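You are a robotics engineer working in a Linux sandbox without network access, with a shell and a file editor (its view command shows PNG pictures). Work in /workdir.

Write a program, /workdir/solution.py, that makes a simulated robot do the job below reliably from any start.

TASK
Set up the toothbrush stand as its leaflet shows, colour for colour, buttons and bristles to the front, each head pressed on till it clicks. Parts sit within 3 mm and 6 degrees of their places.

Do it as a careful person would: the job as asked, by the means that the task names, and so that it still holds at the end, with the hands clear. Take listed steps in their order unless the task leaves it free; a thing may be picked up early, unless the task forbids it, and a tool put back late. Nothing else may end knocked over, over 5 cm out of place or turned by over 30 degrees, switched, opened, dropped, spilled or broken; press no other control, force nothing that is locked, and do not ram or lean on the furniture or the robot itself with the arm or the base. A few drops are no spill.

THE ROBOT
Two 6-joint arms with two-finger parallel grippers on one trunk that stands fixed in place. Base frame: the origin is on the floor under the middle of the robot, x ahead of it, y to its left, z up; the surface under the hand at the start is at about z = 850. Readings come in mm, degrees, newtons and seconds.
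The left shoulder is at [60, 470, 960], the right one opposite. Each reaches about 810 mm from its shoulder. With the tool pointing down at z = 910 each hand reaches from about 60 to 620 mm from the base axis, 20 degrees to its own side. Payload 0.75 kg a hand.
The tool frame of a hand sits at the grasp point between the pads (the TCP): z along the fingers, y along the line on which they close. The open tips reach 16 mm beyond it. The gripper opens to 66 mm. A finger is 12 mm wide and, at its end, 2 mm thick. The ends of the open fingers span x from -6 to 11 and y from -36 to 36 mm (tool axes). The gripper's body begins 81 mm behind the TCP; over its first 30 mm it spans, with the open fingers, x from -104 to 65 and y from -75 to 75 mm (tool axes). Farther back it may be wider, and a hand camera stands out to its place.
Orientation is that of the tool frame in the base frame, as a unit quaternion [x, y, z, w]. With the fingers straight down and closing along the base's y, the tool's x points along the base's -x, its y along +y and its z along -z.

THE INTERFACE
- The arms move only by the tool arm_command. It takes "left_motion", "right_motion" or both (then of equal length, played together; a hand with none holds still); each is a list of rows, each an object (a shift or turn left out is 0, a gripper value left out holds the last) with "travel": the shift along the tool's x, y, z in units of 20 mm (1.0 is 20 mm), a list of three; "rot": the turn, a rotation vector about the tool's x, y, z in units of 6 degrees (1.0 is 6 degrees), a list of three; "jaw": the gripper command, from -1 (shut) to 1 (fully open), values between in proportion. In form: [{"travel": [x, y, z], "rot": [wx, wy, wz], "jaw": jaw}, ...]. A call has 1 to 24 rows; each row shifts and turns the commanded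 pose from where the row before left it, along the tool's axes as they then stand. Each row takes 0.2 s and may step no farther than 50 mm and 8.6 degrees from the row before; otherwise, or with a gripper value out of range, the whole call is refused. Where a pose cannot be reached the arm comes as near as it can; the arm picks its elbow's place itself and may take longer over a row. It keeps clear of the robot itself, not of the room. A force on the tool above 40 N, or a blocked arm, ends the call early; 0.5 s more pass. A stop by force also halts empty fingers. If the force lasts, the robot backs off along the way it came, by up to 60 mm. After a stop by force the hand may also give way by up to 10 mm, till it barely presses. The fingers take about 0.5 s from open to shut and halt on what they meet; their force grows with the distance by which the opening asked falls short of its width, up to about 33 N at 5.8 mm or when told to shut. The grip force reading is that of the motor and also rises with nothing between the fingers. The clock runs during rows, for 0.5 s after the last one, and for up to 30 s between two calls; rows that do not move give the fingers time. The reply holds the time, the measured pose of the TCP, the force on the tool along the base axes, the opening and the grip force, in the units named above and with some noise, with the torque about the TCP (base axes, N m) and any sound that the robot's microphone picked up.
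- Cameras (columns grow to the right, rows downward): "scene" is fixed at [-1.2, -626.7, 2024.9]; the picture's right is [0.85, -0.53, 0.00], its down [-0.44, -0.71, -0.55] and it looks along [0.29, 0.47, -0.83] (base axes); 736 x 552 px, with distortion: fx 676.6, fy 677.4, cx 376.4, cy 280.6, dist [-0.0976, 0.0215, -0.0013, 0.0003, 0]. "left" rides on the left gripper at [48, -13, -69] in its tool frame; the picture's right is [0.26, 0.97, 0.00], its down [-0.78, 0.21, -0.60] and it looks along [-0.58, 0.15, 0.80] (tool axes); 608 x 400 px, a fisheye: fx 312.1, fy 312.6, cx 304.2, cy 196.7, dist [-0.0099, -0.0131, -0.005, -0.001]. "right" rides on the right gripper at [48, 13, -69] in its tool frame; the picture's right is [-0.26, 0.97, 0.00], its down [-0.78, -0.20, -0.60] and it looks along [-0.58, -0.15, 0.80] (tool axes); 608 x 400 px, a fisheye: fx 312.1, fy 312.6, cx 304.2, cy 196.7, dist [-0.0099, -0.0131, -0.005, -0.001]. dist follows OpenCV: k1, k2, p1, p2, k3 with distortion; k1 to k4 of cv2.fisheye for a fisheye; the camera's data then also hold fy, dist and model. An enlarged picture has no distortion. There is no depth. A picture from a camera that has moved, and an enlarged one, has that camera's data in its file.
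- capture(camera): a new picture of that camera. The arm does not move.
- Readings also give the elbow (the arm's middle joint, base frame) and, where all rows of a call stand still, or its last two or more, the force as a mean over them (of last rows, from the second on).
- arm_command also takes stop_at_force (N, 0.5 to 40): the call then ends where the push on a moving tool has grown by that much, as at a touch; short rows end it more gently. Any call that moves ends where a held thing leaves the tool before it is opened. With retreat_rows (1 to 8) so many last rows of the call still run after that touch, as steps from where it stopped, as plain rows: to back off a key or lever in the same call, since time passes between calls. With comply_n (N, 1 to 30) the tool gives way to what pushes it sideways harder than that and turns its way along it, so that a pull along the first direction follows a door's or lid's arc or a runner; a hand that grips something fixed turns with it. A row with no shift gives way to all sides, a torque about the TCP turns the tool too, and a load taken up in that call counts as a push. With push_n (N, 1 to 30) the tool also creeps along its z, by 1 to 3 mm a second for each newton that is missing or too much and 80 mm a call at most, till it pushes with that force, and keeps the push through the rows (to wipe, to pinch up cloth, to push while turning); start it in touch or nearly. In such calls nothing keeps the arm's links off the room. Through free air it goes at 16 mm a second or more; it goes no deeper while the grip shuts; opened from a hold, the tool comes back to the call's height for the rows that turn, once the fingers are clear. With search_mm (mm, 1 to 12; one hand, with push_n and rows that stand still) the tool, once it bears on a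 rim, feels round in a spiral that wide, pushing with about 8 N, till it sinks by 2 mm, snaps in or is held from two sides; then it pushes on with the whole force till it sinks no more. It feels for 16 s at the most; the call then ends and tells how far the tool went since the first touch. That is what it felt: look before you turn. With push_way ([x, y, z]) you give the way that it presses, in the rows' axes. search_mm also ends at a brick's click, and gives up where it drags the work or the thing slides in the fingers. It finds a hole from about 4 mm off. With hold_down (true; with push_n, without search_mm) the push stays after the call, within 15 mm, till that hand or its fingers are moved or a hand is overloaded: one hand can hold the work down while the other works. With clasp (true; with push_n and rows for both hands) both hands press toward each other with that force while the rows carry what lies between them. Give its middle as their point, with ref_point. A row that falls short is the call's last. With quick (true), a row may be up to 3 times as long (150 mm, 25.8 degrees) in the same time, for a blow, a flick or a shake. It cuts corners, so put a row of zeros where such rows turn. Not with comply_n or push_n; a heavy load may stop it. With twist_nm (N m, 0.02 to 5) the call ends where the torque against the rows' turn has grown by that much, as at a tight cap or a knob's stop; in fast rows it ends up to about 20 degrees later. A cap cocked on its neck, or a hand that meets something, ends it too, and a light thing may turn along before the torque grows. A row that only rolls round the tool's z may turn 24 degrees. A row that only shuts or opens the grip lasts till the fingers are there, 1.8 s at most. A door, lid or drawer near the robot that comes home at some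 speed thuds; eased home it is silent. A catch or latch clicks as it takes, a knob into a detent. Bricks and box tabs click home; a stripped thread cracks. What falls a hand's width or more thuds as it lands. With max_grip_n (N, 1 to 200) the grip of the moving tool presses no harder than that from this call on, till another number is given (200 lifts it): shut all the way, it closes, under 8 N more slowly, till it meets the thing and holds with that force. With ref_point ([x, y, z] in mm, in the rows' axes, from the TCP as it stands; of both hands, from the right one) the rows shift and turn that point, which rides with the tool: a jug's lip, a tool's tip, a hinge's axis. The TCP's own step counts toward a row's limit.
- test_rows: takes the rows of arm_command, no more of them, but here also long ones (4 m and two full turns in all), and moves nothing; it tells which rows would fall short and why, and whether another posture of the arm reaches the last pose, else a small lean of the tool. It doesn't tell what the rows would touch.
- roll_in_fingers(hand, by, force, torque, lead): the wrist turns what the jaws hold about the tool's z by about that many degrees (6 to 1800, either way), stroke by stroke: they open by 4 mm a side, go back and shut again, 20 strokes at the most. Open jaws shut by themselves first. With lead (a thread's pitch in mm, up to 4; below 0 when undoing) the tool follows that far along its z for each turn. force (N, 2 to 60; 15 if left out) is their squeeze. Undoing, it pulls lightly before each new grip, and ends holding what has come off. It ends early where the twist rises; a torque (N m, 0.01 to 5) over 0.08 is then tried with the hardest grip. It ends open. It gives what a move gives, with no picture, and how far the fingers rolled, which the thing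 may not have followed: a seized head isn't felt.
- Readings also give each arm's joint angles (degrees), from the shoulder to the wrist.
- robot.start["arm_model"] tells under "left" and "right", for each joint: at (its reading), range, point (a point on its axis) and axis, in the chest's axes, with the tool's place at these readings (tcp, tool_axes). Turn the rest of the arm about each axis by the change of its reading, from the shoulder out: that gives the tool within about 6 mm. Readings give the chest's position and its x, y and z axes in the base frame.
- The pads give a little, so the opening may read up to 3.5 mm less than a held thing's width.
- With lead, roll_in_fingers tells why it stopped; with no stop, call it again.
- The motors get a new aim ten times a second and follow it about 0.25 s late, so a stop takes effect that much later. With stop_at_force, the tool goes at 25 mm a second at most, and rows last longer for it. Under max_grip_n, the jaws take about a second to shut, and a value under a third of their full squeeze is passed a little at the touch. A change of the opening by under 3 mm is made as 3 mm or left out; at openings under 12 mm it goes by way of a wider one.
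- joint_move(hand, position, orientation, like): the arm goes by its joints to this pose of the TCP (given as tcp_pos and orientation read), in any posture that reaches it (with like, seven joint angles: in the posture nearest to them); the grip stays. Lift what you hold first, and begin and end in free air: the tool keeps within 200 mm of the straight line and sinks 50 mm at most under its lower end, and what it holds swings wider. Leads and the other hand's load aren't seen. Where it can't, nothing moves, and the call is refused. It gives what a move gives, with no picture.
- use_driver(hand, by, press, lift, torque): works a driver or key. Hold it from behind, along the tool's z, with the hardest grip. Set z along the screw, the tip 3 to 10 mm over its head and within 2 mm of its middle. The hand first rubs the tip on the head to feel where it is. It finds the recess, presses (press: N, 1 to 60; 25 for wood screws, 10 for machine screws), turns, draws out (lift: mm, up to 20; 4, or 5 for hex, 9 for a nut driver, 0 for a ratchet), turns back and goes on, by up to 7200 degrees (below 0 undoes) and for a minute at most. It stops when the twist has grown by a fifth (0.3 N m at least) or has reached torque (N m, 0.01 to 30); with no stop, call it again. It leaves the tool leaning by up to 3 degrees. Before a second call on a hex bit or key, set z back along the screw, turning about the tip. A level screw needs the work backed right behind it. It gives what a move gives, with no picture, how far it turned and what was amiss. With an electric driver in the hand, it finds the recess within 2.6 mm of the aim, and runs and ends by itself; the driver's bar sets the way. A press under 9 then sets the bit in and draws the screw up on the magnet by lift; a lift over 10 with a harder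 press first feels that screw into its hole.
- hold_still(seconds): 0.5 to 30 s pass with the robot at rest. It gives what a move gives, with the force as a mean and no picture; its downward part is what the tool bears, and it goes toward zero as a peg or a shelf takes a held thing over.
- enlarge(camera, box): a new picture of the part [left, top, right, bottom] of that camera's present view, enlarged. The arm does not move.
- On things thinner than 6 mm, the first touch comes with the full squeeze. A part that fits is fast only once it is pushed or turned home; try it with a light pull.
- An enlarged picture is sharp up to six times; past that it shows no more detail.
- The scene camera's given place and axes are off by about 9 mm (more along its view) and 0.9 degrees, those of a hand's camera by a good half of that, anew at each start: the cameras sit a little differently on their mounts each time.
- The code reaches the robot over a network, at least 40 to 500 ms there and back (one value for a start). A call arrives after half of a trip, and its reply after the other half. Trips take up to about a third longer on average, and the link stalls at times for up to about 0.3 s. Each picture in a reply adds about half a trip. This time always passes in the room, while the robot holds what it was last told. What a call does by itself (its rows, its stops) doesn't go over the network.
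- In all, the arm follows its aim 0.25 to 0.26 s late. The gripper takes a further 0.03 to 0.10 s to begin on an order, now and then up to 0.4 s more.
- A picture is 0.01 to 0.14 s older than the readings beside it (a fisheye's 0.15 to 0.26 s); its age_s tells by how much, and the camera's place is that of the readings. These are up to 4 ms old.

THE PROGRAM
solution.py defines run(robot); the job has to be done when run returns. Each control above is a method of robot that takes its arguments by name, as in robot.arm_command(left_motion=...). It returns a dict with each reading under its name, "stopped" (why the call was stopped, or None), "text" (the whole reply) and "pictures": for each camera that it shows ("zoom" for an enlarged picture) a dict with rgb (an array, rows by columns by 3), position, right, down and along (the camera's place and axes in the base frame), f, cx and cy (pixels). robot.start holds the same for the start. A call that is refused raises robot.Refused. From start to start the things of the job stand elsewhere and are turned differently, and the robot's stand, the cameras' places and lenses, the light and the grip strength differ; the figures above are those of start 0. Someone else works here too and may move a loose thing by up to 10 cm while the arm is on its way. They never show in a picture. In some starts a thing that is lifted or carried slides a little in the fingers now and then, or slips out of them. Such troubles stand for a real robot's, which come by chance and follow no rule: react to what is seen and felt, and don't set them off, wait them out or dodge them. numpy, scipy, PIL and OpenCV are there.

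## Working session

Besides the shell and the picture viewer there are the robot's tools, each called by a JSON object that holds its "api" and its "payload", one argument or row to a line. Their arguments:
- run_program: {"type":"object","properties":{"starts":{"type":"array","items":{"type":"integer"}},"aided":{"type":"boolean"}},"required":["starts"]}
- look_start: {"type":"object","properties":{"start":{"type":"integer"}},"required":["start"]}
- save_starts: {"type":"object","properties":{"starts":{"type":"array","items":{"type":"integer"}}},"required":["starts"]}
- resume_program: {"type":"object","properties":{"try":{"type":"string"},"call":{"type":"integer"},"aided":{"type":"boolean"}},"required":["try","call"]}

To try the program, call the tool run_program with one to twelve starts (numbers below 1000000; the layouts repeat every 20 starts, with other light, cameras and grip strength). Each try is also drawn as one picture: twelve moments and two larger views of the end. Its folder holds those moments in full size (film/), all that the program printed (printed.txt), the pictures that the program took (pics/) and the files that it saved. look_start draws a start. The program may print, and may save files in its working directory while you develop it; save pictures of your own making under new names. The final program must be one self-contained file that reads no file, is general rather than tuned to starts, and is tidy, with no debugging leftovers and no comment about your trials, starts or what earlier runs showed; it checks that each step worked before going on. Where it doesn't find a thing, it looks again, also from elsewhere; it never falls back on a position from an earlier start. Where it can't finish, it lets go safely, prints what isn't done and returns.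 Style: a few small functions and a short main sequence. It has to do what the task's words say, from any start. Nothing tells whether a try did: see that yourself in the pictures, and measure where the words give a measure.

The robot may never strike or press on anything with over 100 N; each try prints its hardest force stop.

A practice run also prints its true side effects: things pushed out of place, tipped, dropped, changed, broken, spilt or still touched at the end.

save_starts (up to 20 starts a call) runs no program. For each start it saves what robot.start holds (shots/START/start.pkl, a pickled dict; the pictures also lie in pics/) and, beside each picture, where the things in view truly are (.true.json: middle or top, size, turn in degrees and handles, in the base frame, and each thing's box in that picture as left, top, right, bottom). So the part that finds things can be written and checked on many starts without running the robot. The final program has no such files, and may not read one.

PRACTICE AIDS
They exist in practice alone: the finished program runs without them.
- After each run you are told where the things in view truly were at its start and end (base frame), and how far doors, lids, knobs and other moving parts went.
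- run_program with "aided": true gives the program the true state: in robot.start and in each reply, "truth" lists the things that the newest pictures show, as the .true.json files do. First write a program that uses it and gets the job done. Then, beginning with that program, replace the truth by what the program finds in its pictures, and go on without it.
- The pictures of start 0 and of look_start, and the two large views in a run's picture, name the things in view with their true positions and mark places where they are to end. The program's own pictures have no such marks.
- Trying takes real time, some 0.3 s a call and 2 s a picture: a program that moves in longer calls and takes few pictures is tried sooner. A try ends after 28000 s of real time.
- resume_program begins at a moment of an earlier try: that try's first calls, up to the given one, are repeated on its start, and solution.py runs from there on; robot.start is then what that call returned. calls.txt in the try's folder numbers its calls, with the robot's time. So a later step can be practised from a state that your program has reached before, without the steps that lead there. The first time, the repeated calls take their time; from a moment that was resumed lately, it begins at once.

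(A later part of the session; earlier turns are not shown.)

```bash
cd /workdir; cat src/f_world.py src/g_plan.py
```

```text
from e_arm import *  # DEV

# ---------------------------------------------------------------- what is known, and how well

SLACK = doubt(1.0, 0.25)
SLIP = doubt((5, 1.5, 5), (3, 10, 3))  # how a part may have slid in the fingers, in the tool's axes
ROOM = np.array([[225, -640], [690, 560]])


class Belief:
    """The joint covariance of all frames: a Kalman filter that calibrates the arms while it places the parts."""

    def __init__(self, size):
        self.frames, self.cov = [], np.zeros((6 * size, 6 * size))

    def absorb(self, fit, J):
        """Take in a fit of a pose that depends on the unknowns as J tells."""
        link = self.cov @ J.T
        gain = link @ np.linalg.inv(np.eye(6) + fit.information @ (J @ link + fit.error))
        self.cov -= gain @ fit.information @ link.T
        self.cov = (self.cov + self.cov.T) / 2
        for frame in self.frames:
            frame.correct(gain[frame.slot] @ fit.pull)


class Frame:
    """A pose relative to a parent frame, or to the room. Its error is a twist in the parent's axes."""

    def __init__(self, belief, parent=None, local=np.eye(4), spread=np.zeros(6)):
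        self.belief, self.slot = belief, slice(6 * len(belief.frames), 6 * len(belief.frames) + 6)
        belief.frames.append(self)
        self.reset(parent, local, spread)

    def reset(self, parent, local, spread):
        self.parent, self.local = parent, local
        self.forget(0, spread)

    def forget(self, keep, spread, about=np.eye(4)):
        """Keep a share of what is known of the frame and add new doubt, given about a place in its own axes."""
        self.belief.cov[self.slot] *= keep
        self.belief.cov[:, self.slot] *= keep
        L = adjoint(self.local @ about) * spread
        self.belief.cov[self.slot, self.slot] += L @ L.T

    def correct(self, d):
        self.local = nudged(self.local, adjoint(inv(self.local)) @ d)

    @property
    def pose(self):
        return self.parent.pose @ self.local if self.parent else self.local

    def twists(self):
        return adjoint(self.parent.pose) if self.parent else np.eye(6)

    def sway(self):
        """How the frame moves in the room with each of the belief's unknowns."""
        J = self.parent.sway() if self.parent else np.zeros((6, len(self.belief.cov)))
        J[:, self.slot] = self.twists()
        return J

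    def against(self, other):
        """How the frame moves, in its own axes, as seen from another."""
        return adjoint(inv(self.pose)) @ (self.sway() - (other.sway() if other else 0))

    def spread(self, other):
        J = self.against(other)
        return np.sqrt(np.diag(J @ self.belief.cov @ J.T).clip(0))

    def attach(self, parent):
        """Go with another parent from now on."""
        local = inv(parent.pose) @ self.pose if parent else self.pose
        J, cov = adjoint(local) @ self.against(parent), self.belief.cov
        cov[self.slot] = J @ cov
        cov[:, self.slot] = cov @ J.T
        self.parent, self.local = parent, local


class Chain(Frame):
    """An arm's links, whose joints stand off their readings by unknown angles."""

    def __init__(self, belief, motors):
        super().__init__(belief, spread=np.array([1.2, 0.4, 0.4, 3.0, 1.8, 3.5]) * DEG)
        self.motors, self.errors = motors, np.zeros(6)

    def correct(self, d):
        self.errors = self.errors + d

    @property
    def pose(self):
        return self.motors.place(self.motors.q + self.errors)

    def twists(self):
        _, points, axes = linkage(self.motors.shoulder, self.motors.q + self.errors)
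        return np.c_[np.cross(points, axes), axes].T


class Thing(Frame):
    def __init__(self, belief, name, kind):
        super().__init__(belief)
        self.name, self.kind, self.shape = name, kind, kind.shape
        self.known, self.placed, self.turn_known, self.failed_grips = False, False, False, []

    def loosen(self, mm, degrees):
        self.forget(1, doubt(mm, degrees), shift(*self.shape.middle))

    def slip(self, share):
        self.forget(1, share * SLIP, inv(self.local))

    @property
    def middle(self):
        return apply(self.pose, self.shape.middle)


class Arm(Motors):
    """An arm as it truly stands."""

    def __init__(self, robot, hand, belief):
        super().__init__(robot, hand)
        self.lens = Picture(robot.start["pictures"][hand])
        self.mount = inv(self.read) @ self.lens.place
        self.chain = Chain(belief, self)
        self.tool = Frame(belief, self.chain, spread=SLACK)
        self.camera = Frame(belief, self.tool, self.mount, doubt((3.5, 3.5, 6), 0.45))
        self.held, self.clicked = None, False

    def update(self, reply):
        """Take in new readings; the error that the model doesn't explain changes as the arm travels."""
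        before = self.read
        self.note(reply)
        keep = np.exp(-norm(offset(before, self.read) * (1, 1, 1, 200, 200, 200)) / 500)
        self.tool.local = nudged(np.eye(4), keep * offset(np.eye(4), self.tool.local))
        self.tool.forget(keep, np.sqrt(1 - keep ** 2) * SLACK)

    def parts(self):
        return [(PALM, self.tool.pose), (jaws_shape(round(self.width, 1)), self.tool.pose)]

    def joints(self, T):
        """The readings at which the tool truly is at T."""
        return angles(self.shoulder, T @ inv(self.tool.local)) - self.chain.errors

    def truly(self, q):
        return self.place(q + self.chain.errors) @ self.tool.local

    def reach(self, T):
        """The readings for T if the arm gets there, else None."""
        q = self.joints(T)
        return q if (q > LOWEST).all() and (q < HIGHEST).all() else None

    def line(self, T, step=6.0):
        """A straight path from here to T."""
        here = self.tool.pose
        d = offset(here, T)
        n = int(max(norm(d[:3]) / step, norm(d[3:]) * 300 / step)) + 1
        return [self.joints(nudged(here, d * (k + 1) / n)) for k in range(n)]

    def sweep(self, corners):
        """A path from here through joint angles, eased at its corners."""
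        path, last = [], self.q
        for q in corners:
            span = max(norm(self.place(q)[:3, 3] - self.place(last)[:3, 3]) / 26, np.abs(q - last).max() / (4 * DEG))
            n = int(span) + 2
            path += [last + (q - last) * (1 - np.cos(np.pi * (k + 1) / n)) / 2 for k in range(n)]
            last = q
        return path

    def send(self, rows, **options):
        """Play rows; false if the robot stopped them."""
        for first in range(0, len(rows), 24):
            reply = self.robot.arm_command(**{self.hand + "_motion": rows[first:first + 24]}, **options)
            self.update(reply)
            self.clicked = self.clicked or "snap" in reply["text"] or "click" in reply["text"]
            if reply["stopped"]:
                self.rest()
                return False
        return True

    def rest(self):
        """After a stop, tell the arm outright to stay where it is, so that its aim is known again."""
        self.aim = self.q - self.sag(self.q)
        T = self.place(self.aim)
        with contextlib.suppress(self.robot.Refused):
            self.update(self.robot.joint_move(hand=self.hand, position=T[:3, 3].tolist(), like=list(self.posture),
                                              orientation=Rotation.from_matrix(T[:3, :3]).as_quat().tolist()))
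            note("rest", self.read[:3, 3] - self.place(self.aim + self.sag(self.aim))[:3, 3])  # DEV

    def follow(self, path, extra=0.0, free=True):
        done = self.send(self.rows(self.aims(path, extra)) + [{}])
        note("follow", self, path[-1], free)  # DEV
        if done and free:
            self.learn(path[-1])
        return done

    def miss(self, T):
        """How far the fingertips, or the foot of what they hold, are from where they would be at T."""
        points = [(0, 0, 10)] + ([self.held.local[:3, 3]] if self.held else [])
        return norm(apply(T, points) - apply(self.tool.pose, points)).max()

    def settle(self, T, within=0.8, tries=5):
        self.follow(self.line(T))
        for _ in range(tries):
            if self.miss(T) < within:
                break
            self.follow([self.joints(T)])

    def slide(self, d, **options):
        """Shift the aim without turning it, which the robot follows far more finely than a turn."""
        A, n = self.place(self.aim), int(norm(d) / 2) + 1
        self.aim = angles(self.shoulder, shift(*d) @ A)
        return self.send([{"travel": (A[:3, :3].T @ d / n / 20).tolist()}] * n + [{}], **options)

    def slope(self, T):
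        """The way up from T, per mm of height, along which waist, shoulder and elbow each keep their direction."""
        q = self.joints(T)
        d = np.subtract(*[linkage(self.shoulder, a)[1][3] for a in (q - np.array([0.2, 0.45, 0.9, 0, 0, 0]) * DEG, q)])
        return d / d[2]

    def jaws(self, width, **options):
        return self.send([{"jaw": float(np.clip(width / 33 - 1, -1, 1))}, {}], **options)


class View:
    """A picture from a hand's camera, and the fitting of things to it."""

    def __init__(self, world, arm, data):
        self.arm, self.other, self.things, self.fixtures = arm, world.other(arm), world.things, world.fixtures
        self.picture = Picture(data)
        self.lens = inv(arm.read @ arm.mount) @ self.picture.place
        self.jaws = jaws_shape(round(arm.width, 1))

    @property
    def pose(self):
        return self.arm.camera.pose @ self.lens

    def screens(self, thing):
        """What may stand between the camera and a thing."""
        camera = inv(self.pose)
        screens = [(self.jaws, camera @ self.arm.tool.pose, 0.8 + norm(self.arm.camera.spread(self.arm.tool)[:3]))]
        if norm(self.other.tool.pose[:3, 3] - thing.middle) < 250:
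            screens += [(shape, camera @ T, 1.2) for shape, T in self.other.parts()]
        screens += [(shape, camera @ T, 0) for shape, T in self.fixtures if norm(T[:3, 3] - thing.pose[:3, 3]) < 30]
        at = apply(camera, thing.middle)
        for other in self.things:
            there = apply(camera, other.middle)
            apart = np.arccos(np.clip(at @ there / norm(at) / norm(there), -1, 1))
            if other is not thing and other.known and apart < 1.5 * (thing.shape.radius / norm(at) + other.shape.radius / norm(there)):
                screens.append((other.shape, camera @ other.pose, -0.3))
        return screens

    def fit(self, thing, screens=None):
        J = thing.against(self.arm.camera)
        cov = J @ thing.belief.cov @ J.T
        fit = Fit(thing.shape, inv(self.pose) @ thing.pose, cov, self.picture, self.screens(thing) if screens is None else screens)
        return fit, J

    def track(self, thing):
        """True if the thing is about where it was thought to be, False if it isn't, None if the view can't tell."""
        at = apply(inv(self.pose), thing.middle)
        margin = -self.picture.focal[0] * thing.shape.radius / norm(at)
        if norm(at) > 520 or not self.picture.holds(self.picture.project(at), margin) and norm(at) > 200:
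            return None
        fit, J = self.fit(thing)
        note("track", self, thing, fit)  # DEV
        if fit.length < 40:
            return None
        if thing in (self.arm.held, self.other.held) and fit.length > 100 and (fit.edges < 0.75 or fit.surprise > 6):
            fit = self.slid(thing, fit)
        if fit.edges > 0.54 and fit.surprise < 6:
            thing.belief.absorb(fit, J)
            return True
        return False if fit.edges < 0.4 or fit.length > 150 else None

    def slid(self, thing, fit):
        """The fit of a held thing, unless one in which it has slid in the fingers is clearly better."""
        cov = thing.belief.cov.copy()
        thing.slip(1)
        wide, _ = self.fit(thing)
        note("slid", thing.name, *np.round([fit.edges, wide.edges, wide.length / fit.length], 2), offset(fit.T, wide.T) / doubt(1, 1))  # DEV
        if wide.edges > max(fit.edges + 0.12 * (fit.surprise < 6), 0.62) and wide.length > 0.7 * fit.length:
            return wide
        thing.belief.cov = cov
        return fit

    def find(self, thing):
        """Search the whole view for a thing that stands upright."""
        kind, shape = thing.kind, thing.shape
        step = np.clip(np.ptp(shape.solids[0].points, axis=0)[:2].min() / 7, 3, 7)
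        spots = np.mgrid[ROOM[0, 0]:ROOM[1, 0]:step, ROOM[0, 1]:ROOM[1, 1]:step, :1].reshape(3, -1).T
        spots = spots[norm(spots[:, :2] - self.pose[:2, 3]) < 330]
        bodies = [(t.shape.solids[0], inv(t.pose)) for t in self.things if t.known and t is not thing]

        def vacant(points):
            return np.min([np.full(len(points), 9.0)] + [body.distance(apply(T, points)) for body, T in bodies], 0) > 4

        spots = spots[vacant(spots + (0, 0, kind.level + 4))]
        rests = [pose(rz(kind.period * k / kind.tries - np.pi / 2), (0, 0, kind.level)) for k in range(kind.tries)]
        spread = doubt((step, step, 0.3 if shape is BASE else 2.5), (0.2, 0.2, 10 if kind.period else 0))
        best = None
        scan, marks = (edge_sightings, shape.points) if shape is BASE else (sightings, [shape.middle])
        for T in likeliest(scan(shape, rests, spots, self.picture, self.pose), marks, 4):
            thing.reset(None, T, spread)
            fit, _ = self.fit(thing)
            note("find", self, thing, fit)  # DEV
            likely = fit.share > 0.55 and fit.edges > kind.edges and fit.colour > kind.colour
            if likely and vacant(apply(self.pose @ fit.T, [8 * UP]))[0] and (not best or fit.edges + fit.colour > best[0]):
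                best = fit.edges + fit.colour, T
        if best:
            thing.reset(None, best[1], spread)
            fit, J = self.fit(thing)
            thing.forget(1, doubt((300, 300, 0), (0, 0, 90 * bool(kind.period))))
            thing.belief.absorb(fit, J)
            thing.known, thing.turn_known = True, kind.period < 6 and shape is not TUBE or shape is BASE
        return bool(best)

    def find_turn(self, thing):
        """Try a thing at every turn about its axis, and take the one that stands out."""
        period, T, screens = thing.kind.period, inv(self.pose) @ thing.pose, self.screens(thing)
        turns = wrap(np.arange(0, period - DEG, 4 * DEG), period)
        scores = np.array([turn_score(thing.shape, T @ pose(rz(turn)), self.picture, screens) for turn in turns])
        best = turns[scores.argmax()]
        rivals = np.abs(wrap(turns - best, period)) > (14 if thing.shape is HEAD else 35) * DEG
        note("turn", thing.name, *np.round([best / DEG, scores.max(), scores[rivals].max()]))  # DEV
        if scores.max() - scores[rivals].max() > 5 and (abs(best) > 6 * DEG or not thing.turn_known):
            thing.local = thing.local @ pose(rz(best))
            thing.loosen(0.2, (0, 0, 4))
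            thing.turn_known = bool(self.track(thing))
from f_world import *  # DEV

# ---------------------------------------------------------------- keeping clear

def balls(low, high, radius):
    """Balls (x, y, z, r) that fill a box."""
    ticks = [np.linspace(a + radius - 2, b - radius + 2, int((b - a - 2 * radius + 4) / radius / 1.4) + 2) for a, b in zip(low, high)]
    return np.array([(*p, radius) for p in itertools.product(*ticks)])


def finger_balls(side):
    ends = np.vstack([finger(side, False), finger(side, True)[4:]]).reshape(-1, 4, 3)
    corners = np.vstack([np.linspace(a, b, int((a[0, 2] - b[0, 2]) / 5) + 1, endpoint=False) for a, b in zip(ends, ends[1:])])
    points = np.concatenate([corners, (corners + corners[:, [1, 3, 0, 2]]) / 2], 1).reshape(-1, 3)
    return np.c_[points, np.zeros(len(points))]


FINGERS = finger_balls(1), finger_balls(-1)
GRIPPER = np.vstack([balls(*box) for box in BOXES])
RIM = TABLE + 12  # all but the fingers stays above the rims of the trays
SIGHT = np.array([-np.sin(15 * DEG), 0, np.cos(15 * DEG)])  # the way past the fingers from a hand's camera


class Stuck(Exception):
    """Something can't be done."""


class Lost(Stuck):
    """A part isn't where it was thought to be."""


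class World:
    """The arms, the things around them, and ways between them."""

    def __init__(self, robot):
        names = ["base"] + [name for name in KINDS if name not in ("base", "head", "cover")] + ["head", "cover"] * 3
        self.robot, self.belief, self.fixtures = robot, Belief(len(names) + 7), []
        self.left, self.right = Arm(robot, "left", self.belief), Arm(robot, "right", self.belief)
        self.things = [Thing(self.belief, name, KINDS[name]) for name in names]
        self.base, self.probe = self.things[0], Frame(self.belief)

    def named(self, word):
        return [thing for thing in self.things if word in thing.name]

    def other(self, arm):
        return self.right if arm is self.left else self.left

    def obstacles(self, skip):
        hands = [part for arm in (self.left, self.right) if arm not in skip for part in arm.parts()]
        return self.fixtures + hands + [(t.shape, t.pose) for t in self.things if t.known and t not in skip]

    def room(self, arm, path, width, obstacles, load=None, floor=TABLE + 5):
        """The clearance, up to 25 mm, of the arm and its load (points in the tool's axes) at each step of a path."""
        hand = np.vstack([f + (0, side * width / 2, 0, 0) for f, side in zip(FINGERS, (1, -1))] + [GRIPPER])
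        if load is not None:
            hand = np.vstack([hand, np.c_[load, np.zeros(len(load))]])
        points = []
        for q in path:
            T, joints, _ = linkage(arm.shoulder, q + arm.chain.errors)
            points.append(np.vstack([apply(T @ arm.tool.local, hand[:, :3]), np.linspace(joints[3], joints[2], 7)]))
        points, radii = np.array(points), np.r_[hand[:, 3], 45, 50, np.full(5, 38)]
        gaps = np.minimum(points[..., 2] - np.where(radii > 0, RIM + radii, floor), 25)
        for shape, T in obstacles:
            local = apply(inv(T), points)
            near = (np.abs(local - shape.middle) - (shape.high - shape.middle)).max(2) - radii < 25
            if near.any():
                gaps[near] = np.minimum(gaps[near], shape.distance(local[near]) - radii[np.nonzero(near)[1]])
        return gaps.min(1)

    def route(self, arm, goal):
        """Corners of a clear way to the joint angles goal, if any: straight if that will do, else aside and over."""
        load = apply(arm.held.local, arm.held.shape.paint[0]) if arm.held else None
        obstacles, ends = self.obstacles([arm, arm.held]), [arm.truly(q) for q in (arm.q, goal)]
        first, last = self.room(arm, [arm.q, goal], arm.width, obstacles, load, TABLE)
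        lowest, best = min(T[2, 3] for T in ends), (-12, None)

        def via(T, aside, top):
            home = arm.shoulder[:2] - T[:2, 3]
            d = (0 * home, -50 * T[:2, 2], (-70, 0), -110 * T[:2, 2], (-130, 0), 130 * home / norm(home))[aside]
            tries = (arm.reach(shift(*d, z) @ T) for z in np.arange(max(top - T[2, 3], 0), -1, -20))
            return next(([q] for q in tries if q is not None), [])

        for out, back, rise in sorted(itertools.product(range(6), range(6), (0, 40, 90, 150, 220, 290)), key=lambda c: np.dot(c, (40, 40, 1))):
            corners = [arm.q, *via(ends[0], out, lowest + rise), *via(ends[1], back, lowest + rise), goal]
            path = np.vstack([np.linspace(a, b, int(np.abs(a - b).max() / (2 * DEG)) + 2) for a, b in zip(corners, corners[1:])])
            run = np.cumsum(np.r_[0, norm(np.diff([arm.place(q)[:3, 3] for q in path], axis=0))])
            needed = np.minimum(20, np.minimum(first + 0.15 * run, last + 0.15 * (run[-1] - run)))
            spare = (self.room(arm, path, arm.width, obstacles, load, TABLE) - needed).min()
            if spare > best[0]:
                best = spare, [b for a, b in zip(corners, corners[1:]) if np.abs(a - b).max() > 0.2 * DEG or b is goal]
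            if spare > -2:
                break
        self.spare = best[0]  # DEV
        return best[1]

    def visit(self, arm, poses):
        """Go to the first of the poses to which there is a clear way; false if there is none."""
        corners = next(filter(None, (self.route(arm, arm.joints(T)) for T in itertools.islice(poses, 12))), None)
        if corners and not arm.follow(arm.sweep(corners)):
            raise Stuck(f"the {arm.hand} arm was stopped on its way")
        return bool(corners)

    def move(self, arm, T):
        if not self.visit(arm, [T]):
            raise Stuck(f"the {arm.hand} arm has no clear way")

    def park(self, arm):
        T = aimed((260, 490 * arm.side, 1190), 0, 10 * DEG)
        if arm.miss(T) > 40:
            self.move(arm, T)

    def viewpoints(self, arm, point, distance, azimuth, tilt, skip=()):
        """Clear poses from which the camera sees a point, the nearest to a wanted direction first."""
        obstacles = self.obstacles([arm, arm.held])
        turns = itertools.product(np.arange(-90, 91, 15), np.arange(-60, 61, 10), (1, 1.25, 1.5))
        for a, t, far in sorted(turns, key=lambda c: np.hypot(c[0] / 2, c[1]) + 60 * c[2]):
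            T = aimed((0, 0, 0), azimuth + a * DEG, tilt + t * DEG)
            T[:3, 3] = point - apply(T, arm.mount[:3, 3] + far * distance * SIGHT)
            q, eye = arm.reach(T), apply(T, arm.mount[:3, 3])
            if q is None or strain(q) > 1 or self.room(arm, [q], arm.width, obstacles)[0] < 20:
                continue
            if not any(shape.hides(apply(inv(S), [point]), apply(inv(S), eye), 3)[0] for shape, S in self.obstacles([arm, *skip])):
                yield T

    def view(self, arm, around=None, radius=0):
        """A picture from a hand's camera: all that it sees, or enlarged around a point."""
        if around is None:
            return View(self, arm, self.robot.capture(camera=arm.hand)["pictures"][arm.hand])
        at, lens = apply(inv(arm.camera.pose), around), arm.lens
        half = np.clip(lens.focal[0] * radius / norm(at), 45, 190)
        middle = lens.project(at).clip(half, lens.size - 1 - half)
        box = np.r_[middle - half, middle + half].round().astype(int).tolist()
        return View(self, arm, self.robot.enlarge(camera=arm.hand, box=box)["pictures"]["zoom"])

    def look(self, arm, around=None, radius=0):
        """Take a picture and follow all things in it; view.seen tells which are there and which are not."""
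        view = self.view(arm, around, radius)
        note("shot", self)  # DEV
        view.seen = {t: view.track(t) for t in sorted(self.things, key=lambda t: -t.shape.radius) if t.known}
        note("view", view)  # DEV
        return view


def strain(q):
    """How awkward a posture is: 0 at ease, over 1 near a limit or a singular wrist."""
    elbow, roll, pitch = q[2:5] / DEG
    return max((45 - elbow) / 18, (35 - pitch) / 18, (pitch - 100) / 17, (abs(roll) - 100) / 45, 0)
```

```bash
cd /workdir; cat src/h_survey.py src/i_base.py
```

```text
from g_plan import *  # DEV

# ---------------------------------------------------------------- finding things

def sees(world, arm, point, distance, azimuth, tilt, skip=()):
    world.visit(arm, world.viewpoints(arm, point, distance, azimuth, tilt, skip))
    return world.look(arm)


def find_fingers(world, view):
    """Tie a camera to the fingers that it shows."""
    jaws = world.probe
    jaws.reset(view.arm.tool, np.eye(4), doubt(0.25, 0.2))
    jaws.shape = view.jaws
    fit, J = view.fit(jaws, [])
    note("track", view, jaws, fit)  # DEV
    if fit.edges > 0.55:
        world.belief.absorb(fit, J)


def calibrate(world, arm):
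    """Find the base and view it from several sides, which tells how the arm truly stands."""
    base, side = world.base, arm.side
    for x, y, azimuth in ((420, 0, -35), (440, -70, -35), (400, 70, -20), (480, 0, -60), (370, -60, -10)):
        view = sees(world, arm, np.array([x, y * side, TABLE]), 370, azimuth * side * DEG, 10 * DEG, world.things)
        found = view.seen.get(base) or view.find(base)
        note("view", view)  # DEV
        if found:
            break
    else:
        raise Stuck("the base isn't to be seen")
    for distance, azimuth, tilt in ((300, -65, 0), (290, -35, 35), (300, 5, 15)):
        view = sees(world, arm, base.middle, distance, azimuth * side * DEG, tilt * DEG, [base])
    find_fingers(world, view)


def own_parts(world, arm):
    return [t for t in world.things[1:] if (t.name == "bar" or " " in t.name) == (arm is world.left)]


def survey(world, arm):
    """Find the parts on an arm's side of the table."""
    for x, y, azimuth, tilt in ((440, 250, -10, 10), (420, 360, 10, 10), (350, 220, -20, 0), (520, 270, -50, 0), (380, 70, -30, 0),
                                (520, 350, 20, 10), (330, 340, 20, 10), (430, 470, 0, 0), (500, 150, -30, 20), (400, 280, 45, 25)):
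        missing = [t for t in own_parts(world, arm) if not t.known]
        if not missing:
            return
        view = sees(world, arm, np.array([x, y * arm.side, TABLE]), 370, azimuth * arm.side * DEG, tilt * DEG, world.things)
        for thing in missing:
            view.find(thing)
        note("view", view)  # DEV


def furnish(world):
    """Work out from the parts where the trays' collars and the leaflet stand, and where the base has room."""
    if not all(t.known for t in world.named("handle") + world.named("head")):
        raise Stuck("not all handles and heads are to be seen")
    handles, heads = (np.array(sorted((t.pose[:3, 3] for t in world.named(word)), key=lambda p: p[1])) for word in ("handle", "head"))
    trays = [pose(rz(heading(row[2] - row[0]) - np.pi / 2), (*row.mean(0)[:2], TRAY)) for row in (handles, heads)]
    world.fixtures += [(COLLAR, shift(x, y, TABLE)) for x, y, _ in [*handles, apply(trays[1], (154, -33, 0))]]
    world.spots = np.vstack([apply(trays[0], [(-72, y, 0) for y in (-60, 0, 60)]),
                             apply(trays[1], [(x, y, 0) for x in (-15, 40, 95) for y in (-90, -30, 30, 75)])])
    world.bar_spot = trays[0] @ pose(rz(np.pi / 2), (-72, 0, 0))
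    x, left, right = np.median(handles[:, 0]), handles[0, 1] - 46, heads[2, 1] + 42
    middle, spare = (left + right) / 2, max((left - right) / 2 - BASE.radius - 14, 0)
    y = np.clip(-25, middle - spare, middle + spare)
    world.pivot, world.site = np.array([x - 20, middle, TABLE]), np.array([x - 80, y, TABLE])
    world.fixtures.append((LEAFLET, shift(max(x + 140, apply(world.base.pose, BASE.points)[:, 0].max()), middle, TABLE)))


def locate(world, thing):
    """Look at a part from near by, and from other sides till it is clear where it is and which way it faces."""
    arm = world.left if thing.middle[1] > world.site[1] else world.right
    world.park(world.other(arm))
    thing.loosen((3, 3, 0.3), (0.2, 0.2, 3))
    for azimuth in (-10, -45, 25, -70, 55):
        if not thing.known:
            survey(world, arm)
        if not thing.known:
            break
        view = sees(world, arm, thing.middle, 230, azimuth * arm.side * DEG, 35 * DEG, [thing])
        if view.seen[thing] is False:
            thing.known = False
            view.find(thing)
            note("MOVED", thing.name, thing.known, thing.pose[:3, 3])  # DEV
        elif view.seen[thing]:
            if not thing.turn_known:
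                world.look(arm, thing.middle, thing.shape.radius).find_turn(thing)
            if thing.turn_known:
                return
    raise Stuck(f"the {thing.name} isn't clearly to be seen")
from h_survey import *  # DEV

# ---------------------------------------------------------------- facing the base towards the robot

FACING = -np.pi / 2
MARGIN = 14  # how much wider than a part the jaws open
DRAG, DOWN = 10.0, 2.5  # N that it takes to slide the base, and that keep the fingers from riding up


def across(at, height, side, tilt):
    """The hand in the base's axes, with its lowest corners across a pocket."""
    return aimed((*at, DECK + height), side * DEG, tilt * DEG) @ shift(-7.2, 0, -16.5)


def best_hold(world, holds, width, poses, leads):
    """The arm, hold and path that take the base through most of the poses; the hand turns ahead by the leads."""
    others, best = world.obstacles([world.left, world.right, world.base]), (2, None)

    def free(arm, T, hand):
        q = arm.reach(T @ hand)
        return q is not None and strain(q) < 0.7 and world.room(arm, [q], width, others)[0] > 4

    for arm, hold in itertools.product((world.left, world.right), holds):
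        hands = [shift(z=45) @ hold] + [pose(rz(lead) @ hold[:3, :3], hold[:3, 3]) for lead in leads]
        steps = list(itertools.takewhile(lambda s: free(arm, *s), zip(poses[:1] + poses, hands)))
        path = [arm.joints(T @ hand) for T, hand in steps]
        if path:
            merit = len(path) - max(map(strain, path)) - 10 * abs(lean(hold) - 155 * DEG)
            best = max(best, (merit, (arm, hold, path[1:])), key=lambda b: b[0])
    if not best[1]:
        raise Stuck("the base's pockets are out of reach")
    return best[1]


def take_hold(world, arm, hold, span):
    """Shut the fingers on a pocket of that span; false if it isn't there."""
    world.park(world.other(arm))
    arm.jaws(span + MARGIN)
    world.move(arm, shift(z=45) @ world.base.pose @ hold)
    for height in (16, 0):
        if world.look(arm).seen[world.base] is False:
            return False
        arm.settle(shift(z=height) @ world.base.pose @ hold, 1.2, 3)
    arm.jaws(0, max_grip_n=200)
    note("grip", arm.width)  # DEV
    return abs(arm.width - span) < 5


def stroke(world, holds, span, poses, leads, push):
    """Take the base through the poses for as long as the fingers keep their hold, then look where it has got to."""
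    arm, hold, path = best_hold(world, holds, span + MARGIN, poses, leads)
    note("stroke", arm.hand, round(heading(hold[:, 2]) / DEG), round(180 - lean(hold) / DEG), len(path), len(poses))  # DEV
    if take_hold(world, arm, hold, span):
        level = arm.tool.pose[2, 3]
        for steps in np.array_split(np.arange(len(path)), len(path) // 3 + 1):
            part = [path[k] for k in steps]
            done = arm.follow(part, [arm.give(q, push - DOWN * UP, arm.place(q)[:3, 3]) for q in part], free=False)
            note("drag", steps[-1], arm.width, round(arm.tool.pose[2, 3] - level, 1), (inv(arm.place(part[-1])) @ arm.read)[:3, 3], arm.force)  # DEV
            if not done or abs(arm.width - span) > 9 or arm.tool.pose[2, 3] > level + 7:
                break
        world.base.reset(None, poses[steps[-1]], doubt((8, 8, 0.3), (0.1, 0.1, 8)))
        arm.follow([arm.q], free=False)
    arm.jaws(span + MARGIN)
    arm.follow(arm.line(shift(z=50) @ arm.tool.pose, 12))
    see_base(world, arm)


def see_base(world, arm):
    for azimuth in (-40, -10, -70):
        view = sees(world, arm, world.base.middle, 300, azimuth * arm.side * DEG, 20 * DEG, world.things)
        if view.seen[world.base] or view.find(world.base):
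            note("base", world.base.pose[:3, 3], heading(world.base.pose[:, 0]) / DEG)  # DEV
            return
    raise Stuck("the base isn't to be seen")


def slide_base(world, to):
    """Draw the base to a place by the tube's socket."""
    holds = [across(TUBE_AT, 5, side, tilt) for side in range(0, 360, 20) for tilt in (15, 25, 35, 45)]
    for _ in range(4):
        way = to - world.base.pose[:3, 3]
        if norm(way) < 16:
            return
        poses = [shift(*way * s) @ world.base.pose for s in np.linspace(0, 1, int(norm(way) / 6) + 3)]
        stroke(world, holds, 39.6, poses, np.zeros(len(poses)), DRAG * way / norm(way))


def turn_base(world):
    """Turn the base to face the robot, with the fingers on the floss pocket like a spanner on a nut."""
    holds = [across(FLOSS_AT, 1.5, side, tilt) for side in (0, 180) for tilt in (10, 18, 25, 32, 40)]
    for _ in range(14):
        turn = wrap(FACING - heading(world.base.pose[:, 0]))
        if abs(turn) < 8 * DEG:
            return
        slide_base(world, world.pivot)
        turn = wrap(FACING - heading(world.base.pose[:, 0]))
        turns = np.r_[np.zeros(4), np.linspace(0, min(abs(turn), 60 * DEG), int(min(abs(turn) / DEG, 60) / 4) + 2)]
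        leads = np.minimum(np.minimum(5 * np.arange(len(turns)), 20) * DEG + turns / 2, 32 * DEG)
        poses = [world.base.pose @ pose(rz(np.sign(turn) * a)) for a in turns]
        stroke(world, holds, 25.5, poses, np.sign(turn) * leads, 0 * UP)
```

```bash
cd /workdir; cat src/j_pick.py
```

```text
from i_base import *  # DEV

# ---------------------------------------------------------------- bringing a part to its place

class Way:
    """How a sort of part is handled.

    It is gripped at one of the heights and tilts, from one of the sides (azimuth: width), at a depth along the fingers.
    Its fit begins at the height entry over its seat, it is free of all at the height clear, and it is let go at drop.
    """

    def __init__(self, heights, tilts, sides, entry, clear=None, drop=0.0, depth=7.0, aside=((0, 0, 0),) * 2, squeeze=200, play=8, loose=4, turns=False):
        self.heights, self.tilts, self.depth, self.aside, self.squeeze = heights, tilts, depth, aside, squeeze
        self.sides = sides if isinstance(sides, dict) else dict.fromkeys(range(0, 360, 10), sides)
        self.entry, self.clear, self.drop, self.play, self.loose, self.turns = entry, clear or entry, drop, play, loose, turns


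WAYS = {"bar": Way([13], range(20, 56, 5), {0: 44, 90: 40, 180: 44, 270: 40}, 4.3, 8, depth=12, aside=((-42, 0, 0), (2.5, 32.5, 3.5))),
        "handle": Way([62, 80, 114], range(30, 71, 5), 27.8, 18, turns=True),
        "ring": Way([4.8], range(20, 56, 5), 22, 9, 29, drop=4, depth=11.5, squeeze=12, play=2),
        "head": Way([16], range(35, 71, 5), 15.3, 20, turns=True),
        "cover": Way([17], range(10, 61, 5), dict.fromkeys(range(0, 360, 90), 20.6), 21.7, depth=9, squeeze=10, loose=22),
        "cup": Way([40, 60], range(30, 71, 5), 53, 7.7, squeeze=10),
        "tube": Way([29], range(40, 71, 5), 30.8, 15.5, squeeze=12, turns=True),
        "floss": Way([30, 38], range(20, 66, 5), {0: 18, 90: 41.8, 180: 18, 270: 41.8}, 11.4, squeeze=20)}
HOPELESS = 14  # the cost of a grip that won't do
VANTAGES = (0, 45), (0, 45), (20, 60), (-25, 35), (0, 60), (35, 40), (-20, 60)  # turn and tilt of the watching hand, try by try


def upright(T):
    return pose(rz(heading(T[:, 0])), T[:3, 3])


class Job:
    """A part, the arm that brings it and its seat: on a host or, with no host, a spot in the room."""

    def __init__(self, world, arm, thing, host, seat):
        self.world, self.arm, self.thing, self.host, self.seat = world, arm, thing, host, seat
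        self.way, self.helper, self.origin = WAYS[thing.name.split()[-1]], world.other(arm), thing.pose
        self.cost = self.plan()

    @property
    def goal(self):
        return self.host.pose @ self.seat if self.host else self.seat

    @property
    def snaps(self):
        return self.thing.shape is HEAD and self.host is not None

    @property
    def unclicked(self):
        return self.snaps and not self.arm.clicked

    def loosen_host(self, amount):
        if self.host:
            self.host.loosen(amount, amount)

    def hand(self, height):
        """The tool's pose that holds the part at a height over its seat."""
        return self.goal @ shift(z=height) @ inv(self.thing.local)

    def plan(self):
        """Choose the grip, and the turn of the part in its seat, that suit both ends of the way best."""
        world, arm, thing, way = self.world, self.arm, self.thing, self.way
        ends = upright(thing.pose), self.goal @ shift(z=way.drop)
        hosts = [self.host, world.base] if self.host else []
        others = world.obstacles([world.left, world.right, thing, *hosts])

        def grip(height, tilt, side):
            return pose(rz(side * DEG)) @ aimed(way.aside[side % 180 > 0] + height * UP, 0, tilt * DEG) @ shift(-2.3, 0, -way.depth)

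        @functools.cache
        def posture(end, *hold):
            T = ends[end] @ grip(*hold)
            path = [arm.reach(P) for P in (T, T @ shift(z=-20), T @ shift(z=-45), shift(z=way.clear - way.drop + 10) @ T)]
            return path, np.inf if any(q is None for q in path) else 3 * max(map(strain, path)) ** 2

        @functools.cache
        def crowding(end, width, *hold):
            path = posture(end, *hold)[0]
            own = [(thing.shape, ends[end])] + [(host.shape, host.pose) for host in hosts]
            near, far = world.room(arm, path[:3], width, own).min(), world.room(arm, path, width, others, floor=0).min()
            return 3 * np.exp(-near / 2) + 5 * np.exp(-far / 5)

        choices = []
        for height, tilt, side in itertools.product(way.heights, way.tilts, way.sides):
            for turn in range(0, 360, round(thing.kind.period / DEG) or 10):
                holds = (0, height, tilt, side), (1, height, tilt, (side + turn) % 360)
                failures = sum(hand is arm and abs(wrap(side - s, 360)) < 15 for hand, s in thing.failed_grips)
                choices.append((sum(posture(*h)[1] for h in holds) + ((tilt - np.mean(way.tilts)) / 40) ** 2 + failures, holds, turn))
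        best = HOPELESS, None, 0
        for cost, holds, turn in sorted(choices):
            if cost > best[0]:
                break
            width = min(way.sides[holds[0][3]] + MARGIN, 66)
            best = min(best, (cost + sum(crowding(h[0], width, *h[1:]) for h in holds), holds, turn), key=lambda b: b[0])
        self.chosen = best  # DEV
        if best[1]:
            self.side = best[1][0][3]
            self.grip, self.width = grip(*best[1][0][1:]), way.sides[self.side]
            self.seat = self.seat @ pose(rz(best[2] * DEG))
        return best[0]

    def grasp(self):
        """Come up to the part along the fingers, looking on the way, and shut them on it."""
        world, arm, thing = self.world, self.arm, self.thing
        world.park(self.helper)
        arm.jaws(self.width + MARGIN)
        world.move(arm, upright(thing.pose) @ self.grip @ shift(z=-45))
        for back in (22, 0):
            if world.look(arm).seen[thing] is False and not thing.placed:
                raise Lost(f"the {thing.name} has moved")
            arm.settle(upright(thing.pose) @ self.grip @ shift(z=-back), 1 + back / 10)
        arm.jaws(0, max_grip_n=self.way.squeeze)
        note("grip", arm.width, self.width)  # DEV
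        if not -6 < arm.width - self.width < 4:
            raise Lost(f"the fingers missed the {thing.name}")
        thing.attach(arm.tool)
        arm.held, arm.clicked, thing.placed = thing, False, False
        thing.loosen(1, 1.5)

    def follow_held(self):
        """See how the part sits in the fingers."""
        if self.arm.width < self.width - 6:
            raise Lost(f"the {self.thing.name} has slipped out")
        self.thing.slip(0.15)
        self.world.look(self.arm)

    def off(self):
        """Where the part's foot is, from its seat."""
        return self.thing.pose[:3, 3] - self.goal[:3, 3]

    def twist(self):
        return wrap(heading((inv(self.goal) @ self.thing.pose)[:, 0]), self.thing.kind.period or 1e-9)

    def funnel(self, height):
        """Where the foot should be at a height: on a slope that leads into the fit."""
        aside = self.arm.slope(self.hand(self.way.entry))[:2] * max(height - self.way.entry - 1, 0)
        return np.r_[aside * min(1, self.way.play / (norm(aside) + 1e-9)), height]

    def over(self, height):
        return shift(*self.funnel(height)) @ self.hand(0)

    def watch(self, point):
        """Enlarged views of a point from both hands: those of them that show the part."""
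        self.arm.tool.forget(0.7, doubt(0.8, 0.3))
        self.thing.loosen(0.3, (0.8, 0.8, 0.6))
        self.loosen_host(0.2)
        views = [self.world.look(arm, point, 25 + self.thing.shape.high[0]) for arm in (self.arm, self.helper)]
        note("rel", offset(self.goal, self.thing.pose) / doubt(1, 1))  # DEV
        return [view for view in views if view.seen[self.thing]]

    def watch_mouth(self):
        return self.watch(apply(self.goal, (self.way.entry + 4) * UP))

    def watch_face(self):
        views = self.watch(apply(self.thing.pose, 0.72 * self.thing.shape.high[2] * UP))
        for view in views if self.way.turns else []:
            view.find_turn(self.thing)
        return views

    def bring(self):
        arm = self.arm
        arm.follow(arm.line(shift(z=35) @ arm.tool.pose))
        self.follow_held()
        note("held", offset(inv(self.grip), self.thing.local) / doubt(1, 1))  # DEV
        self.world.move(arm, self.over(self.way.clear + 24))

    def post_helper(self, turn, tilt):
        """Have the other hand watch the seat from the side."""
        azimuth = heading(self.arm.tool.pose[:, 2]) + (self.arm.side * 90 + turn) * DEG
        mouth = apply(self.goal, self.way.entry * UP)
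        self.world.visit(self.helper, self.world.viewpoints(self.helper, mouth, 250, azimuth, tilt * DEG, [self.thing, self.host]))

    def lower(self, height, step, patience=np.inf):
        """Come down to a height in steps; false if the part stays behind by more than patience."""
        lag, trace = 0, []
        for _ in range(20):
            now = self.off()
            if now[2] <= height or lag > patience:
                break
            aside = (self.funnel(now[2] - step) - self.funnel(now[2]) + 0.6 * (self.funnel(now[2]) - now)) * (1, 1, 0)
            self.arm.slide(aside * (now[2] > self.way.entry - self.way.loose) - step * UP)
            lag = max(lag + step + self.off()[2] - now[2], 0) * (now[2] < self.way.entry + 2.5)
            trace.append(rz(-self.arm.q[0]) @ self.off() - self.way.entry * UP)  # DEV
        note("lower", *trace)  # DEV
        return self.off()[2] <= height

    def enter(self):
        """Lower the part from over its seat; true if it goes in. A head is faced first, as it would turn its handle along."""
        world, arm, way = self.world, self.arm, self.way
        arm.tool.forget(0.7, doubt(0.8, 0.3))
        self.follow_held()
        if world.look(self.helper).seen[world.base] is False and self.host:
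            see_base(world, self.helper)
            world.park(self.helper)
            world.move(arm, self.over(way.clear + 24))
            self.post_helper(*VANTAGES[0])
        if self.snaps:
            self.align()
        arm.follow(arm.line(self.over(way.clear + 16), 3))
        self.lower(way.entry + 9, 4)
        self.watch_mouth()
        if not self.lower(way.entry - 3.3, 2.5, 8):
            return False
        self.lower(12 if self.snaps else way.drop + 2.5, 3.5, 7)
        note("down", offset(self.goal, self.thing.pose) / doubt(1, 1), arm.force)  # DEV
        return self.is_in()

    def is_in(self):
        if self.goal[2, 3] > TABLE + 100:
            self.loosen_host(0.6)
        return bool(self.watch_mouth()) and norm(self.off()[:2]) < 6 and self.off()[2] < (16 if self.snaps else self.way.drop + 4.2)

    def align(self):
        """Turn the part, at the height where it is, to face the front."""
        for _ in range(3):
            self.thing.loosen(0.3, (0.5, 0.5, 2))
            self.watch_face()
            if abs(self.twist()) < 1.8 * DEG:
                return
            self.arm.follow(self.arm.line(self.over(self.off()[2]), 3), free=False)

    def press(self):
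        """Push straight down, harder and harder, till it clicks."""
        arm, q = self.arm, self.arm.q
        point, aim, trim, start = self.thing.pose[:3, 3], arm.aim, np.zeros(6), arm.tool.pose
        for force in (5, 10, 14, 18, 22, 26, 30):
            trim += 0.7 * (arm.joints(shift(z=arm.tool.pose[2, 3] - start[2, 3]) @ start) - arm.q)
            done = arm.clicked or arm.send(arm.rows(np.linspace(arm.aim, aim + arm.give(q, -force * UP, point) + trim, 4)[1:]) + [{}])
            note("press", force, offset(self.goal, self.thing.pose) / doubt(1, 1), arm.force, arm.width)  # DEV
            if arm.clicked or not done or self.off()[2] < -4:
                break
        arm.send(arm.rows(np.linspace(arm.aim, arm.q - arm.sag(arm.q) + arm.bias, 6)[1:]) + [{}])

    def seat_it(self):
        """Face or press the part as its sort needs; true if it may be let go."""
        if not self.snaps:
            if self.way.turns and self.host:
                self.align()
            return True
        self.thing.loosen(0.2, (0.3, 0.3, 1))
        self.watch_face()
        if abs(self.twist()) > 4.5 * DEG:
            return False
        self.lower(2.5, 3.5, 7)
        self.press()
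        return self.arm.clicked or self.is_in()

    def release(self):
        arm, thing = self.arm, self.thing
        arm.follow([arm.q], free=False)
        arm.jaws(self.width + MARGIN)
        thing.reset(self.host, self.seat @ pose(rz(self.twist()), 4 * UP * self.unclicked), doubt(1.5, (2.5, 2.5, 3)))
        arm.held, thing.placed = None, self.host is not None
        arm.follow(arm.line(arm.tool.pose @ shift(z=-50)))
        self.loosen_host(0.4)

    def insert(self, is_in=False):
        for vantage in VANTAGES:
            self.post_helper(*vantage)
            if (is_in or self.enter()) and self.seat_it():
                return self.release()
            note("AGAIN")  # DEV
            self.arm.follow(self.arm.line(self.over(self.way.clear + 24)))
            self.thing.slip(0.25)
            is_in = False
        raise Stuck(f"the {self.thing.name} doesn't go in")

    def sits(self):
        """Look whether the part sits as it should."""
        seen = self.world.look(self.arm).seen[self.thing]
        seen = bool(self.watch_face()) or seen
        note("END", self.thing.name, seen, self.arm.clicked, offset(self.goal, self.thing.pose) / doubt(1, 1))  # DEV
        note("truth", self)  # DEV
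        if self.snaps and self.arm.clicked:
            return True
        if not seen:
            raise Lost(f"the {self.thing.name} isn't in its place")
        return not self.snaps and norm(self.off()) < 2.4 and abs(self.twist()) < 3.5 * DEG and lean(inv(self.goal) @ self.thing.pose) < 4 * DEG

    def check(self):
        """Take the part again and set it right as long as it doesn't sit well; a head is then pressed by its neck."""
        if self.unclicked:
            self.grip, self.width = shift(z=11) @ self.grip, 13
        for _ in range(3 if self.snaps else 2):
            if self.sits():
                return
            self.grasp()
            self.post_helper(*VANTAGES[0])
            self.watch_mouth()
            self.arm.follow(self.arm.line(self.hand(9 if self.snaps else self.off()[2]), 3), free=False)
            self.insert(is_in=True)
        if not self.sits() and self.snaps:
            raise Lost("the head hasn't clicked")

    def give_up(self):
        """Open the hand and draw it back from a part that isn't where it should be."""
        arm, thing = self.arm, self.thing
        arm.jaws(self.width + MARGIN)
        arm.held, thing.placed = None, False
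        thing.attach(None)
        arm.follow(arm.line(shift(z=15) @ arm.tool.pose @ shift(z=-40)))

    def put_back(self):
        self.host, self.seat = None, upright(self.origin)
        self.world.park(self.helper)
        self.world.move(self.arm, self.over(self.way.clear + 24))
        self.insert()

    def do(self):
        """True if the part got to its seat; if not, the hand is empty again."""
        note("plan", self.thing.name, self.arm.hand, round(self.cost, 1), self.chosen[1:])  # DEV
        try:
            self.grasp()
            self.bring()
            self.insert()
            if self.host:
                self.check()
            note("mark", self.world, self.thing.name)  # DEV
            return True
        except Stuck as trouble:
            print(f"Once more: {trouble}.")
            note("LOST", trouble)  # DEV
            self.thing.failed_grips.append((self.arm, self.side))
            if self.arm.held and not isinstance(trouble, Lost):
                self.put_back()
            elif isinstance(trouble, Lost) or self.thing.placed and self.unclicked:
                self.give_up()
            return self.thing.placed
```

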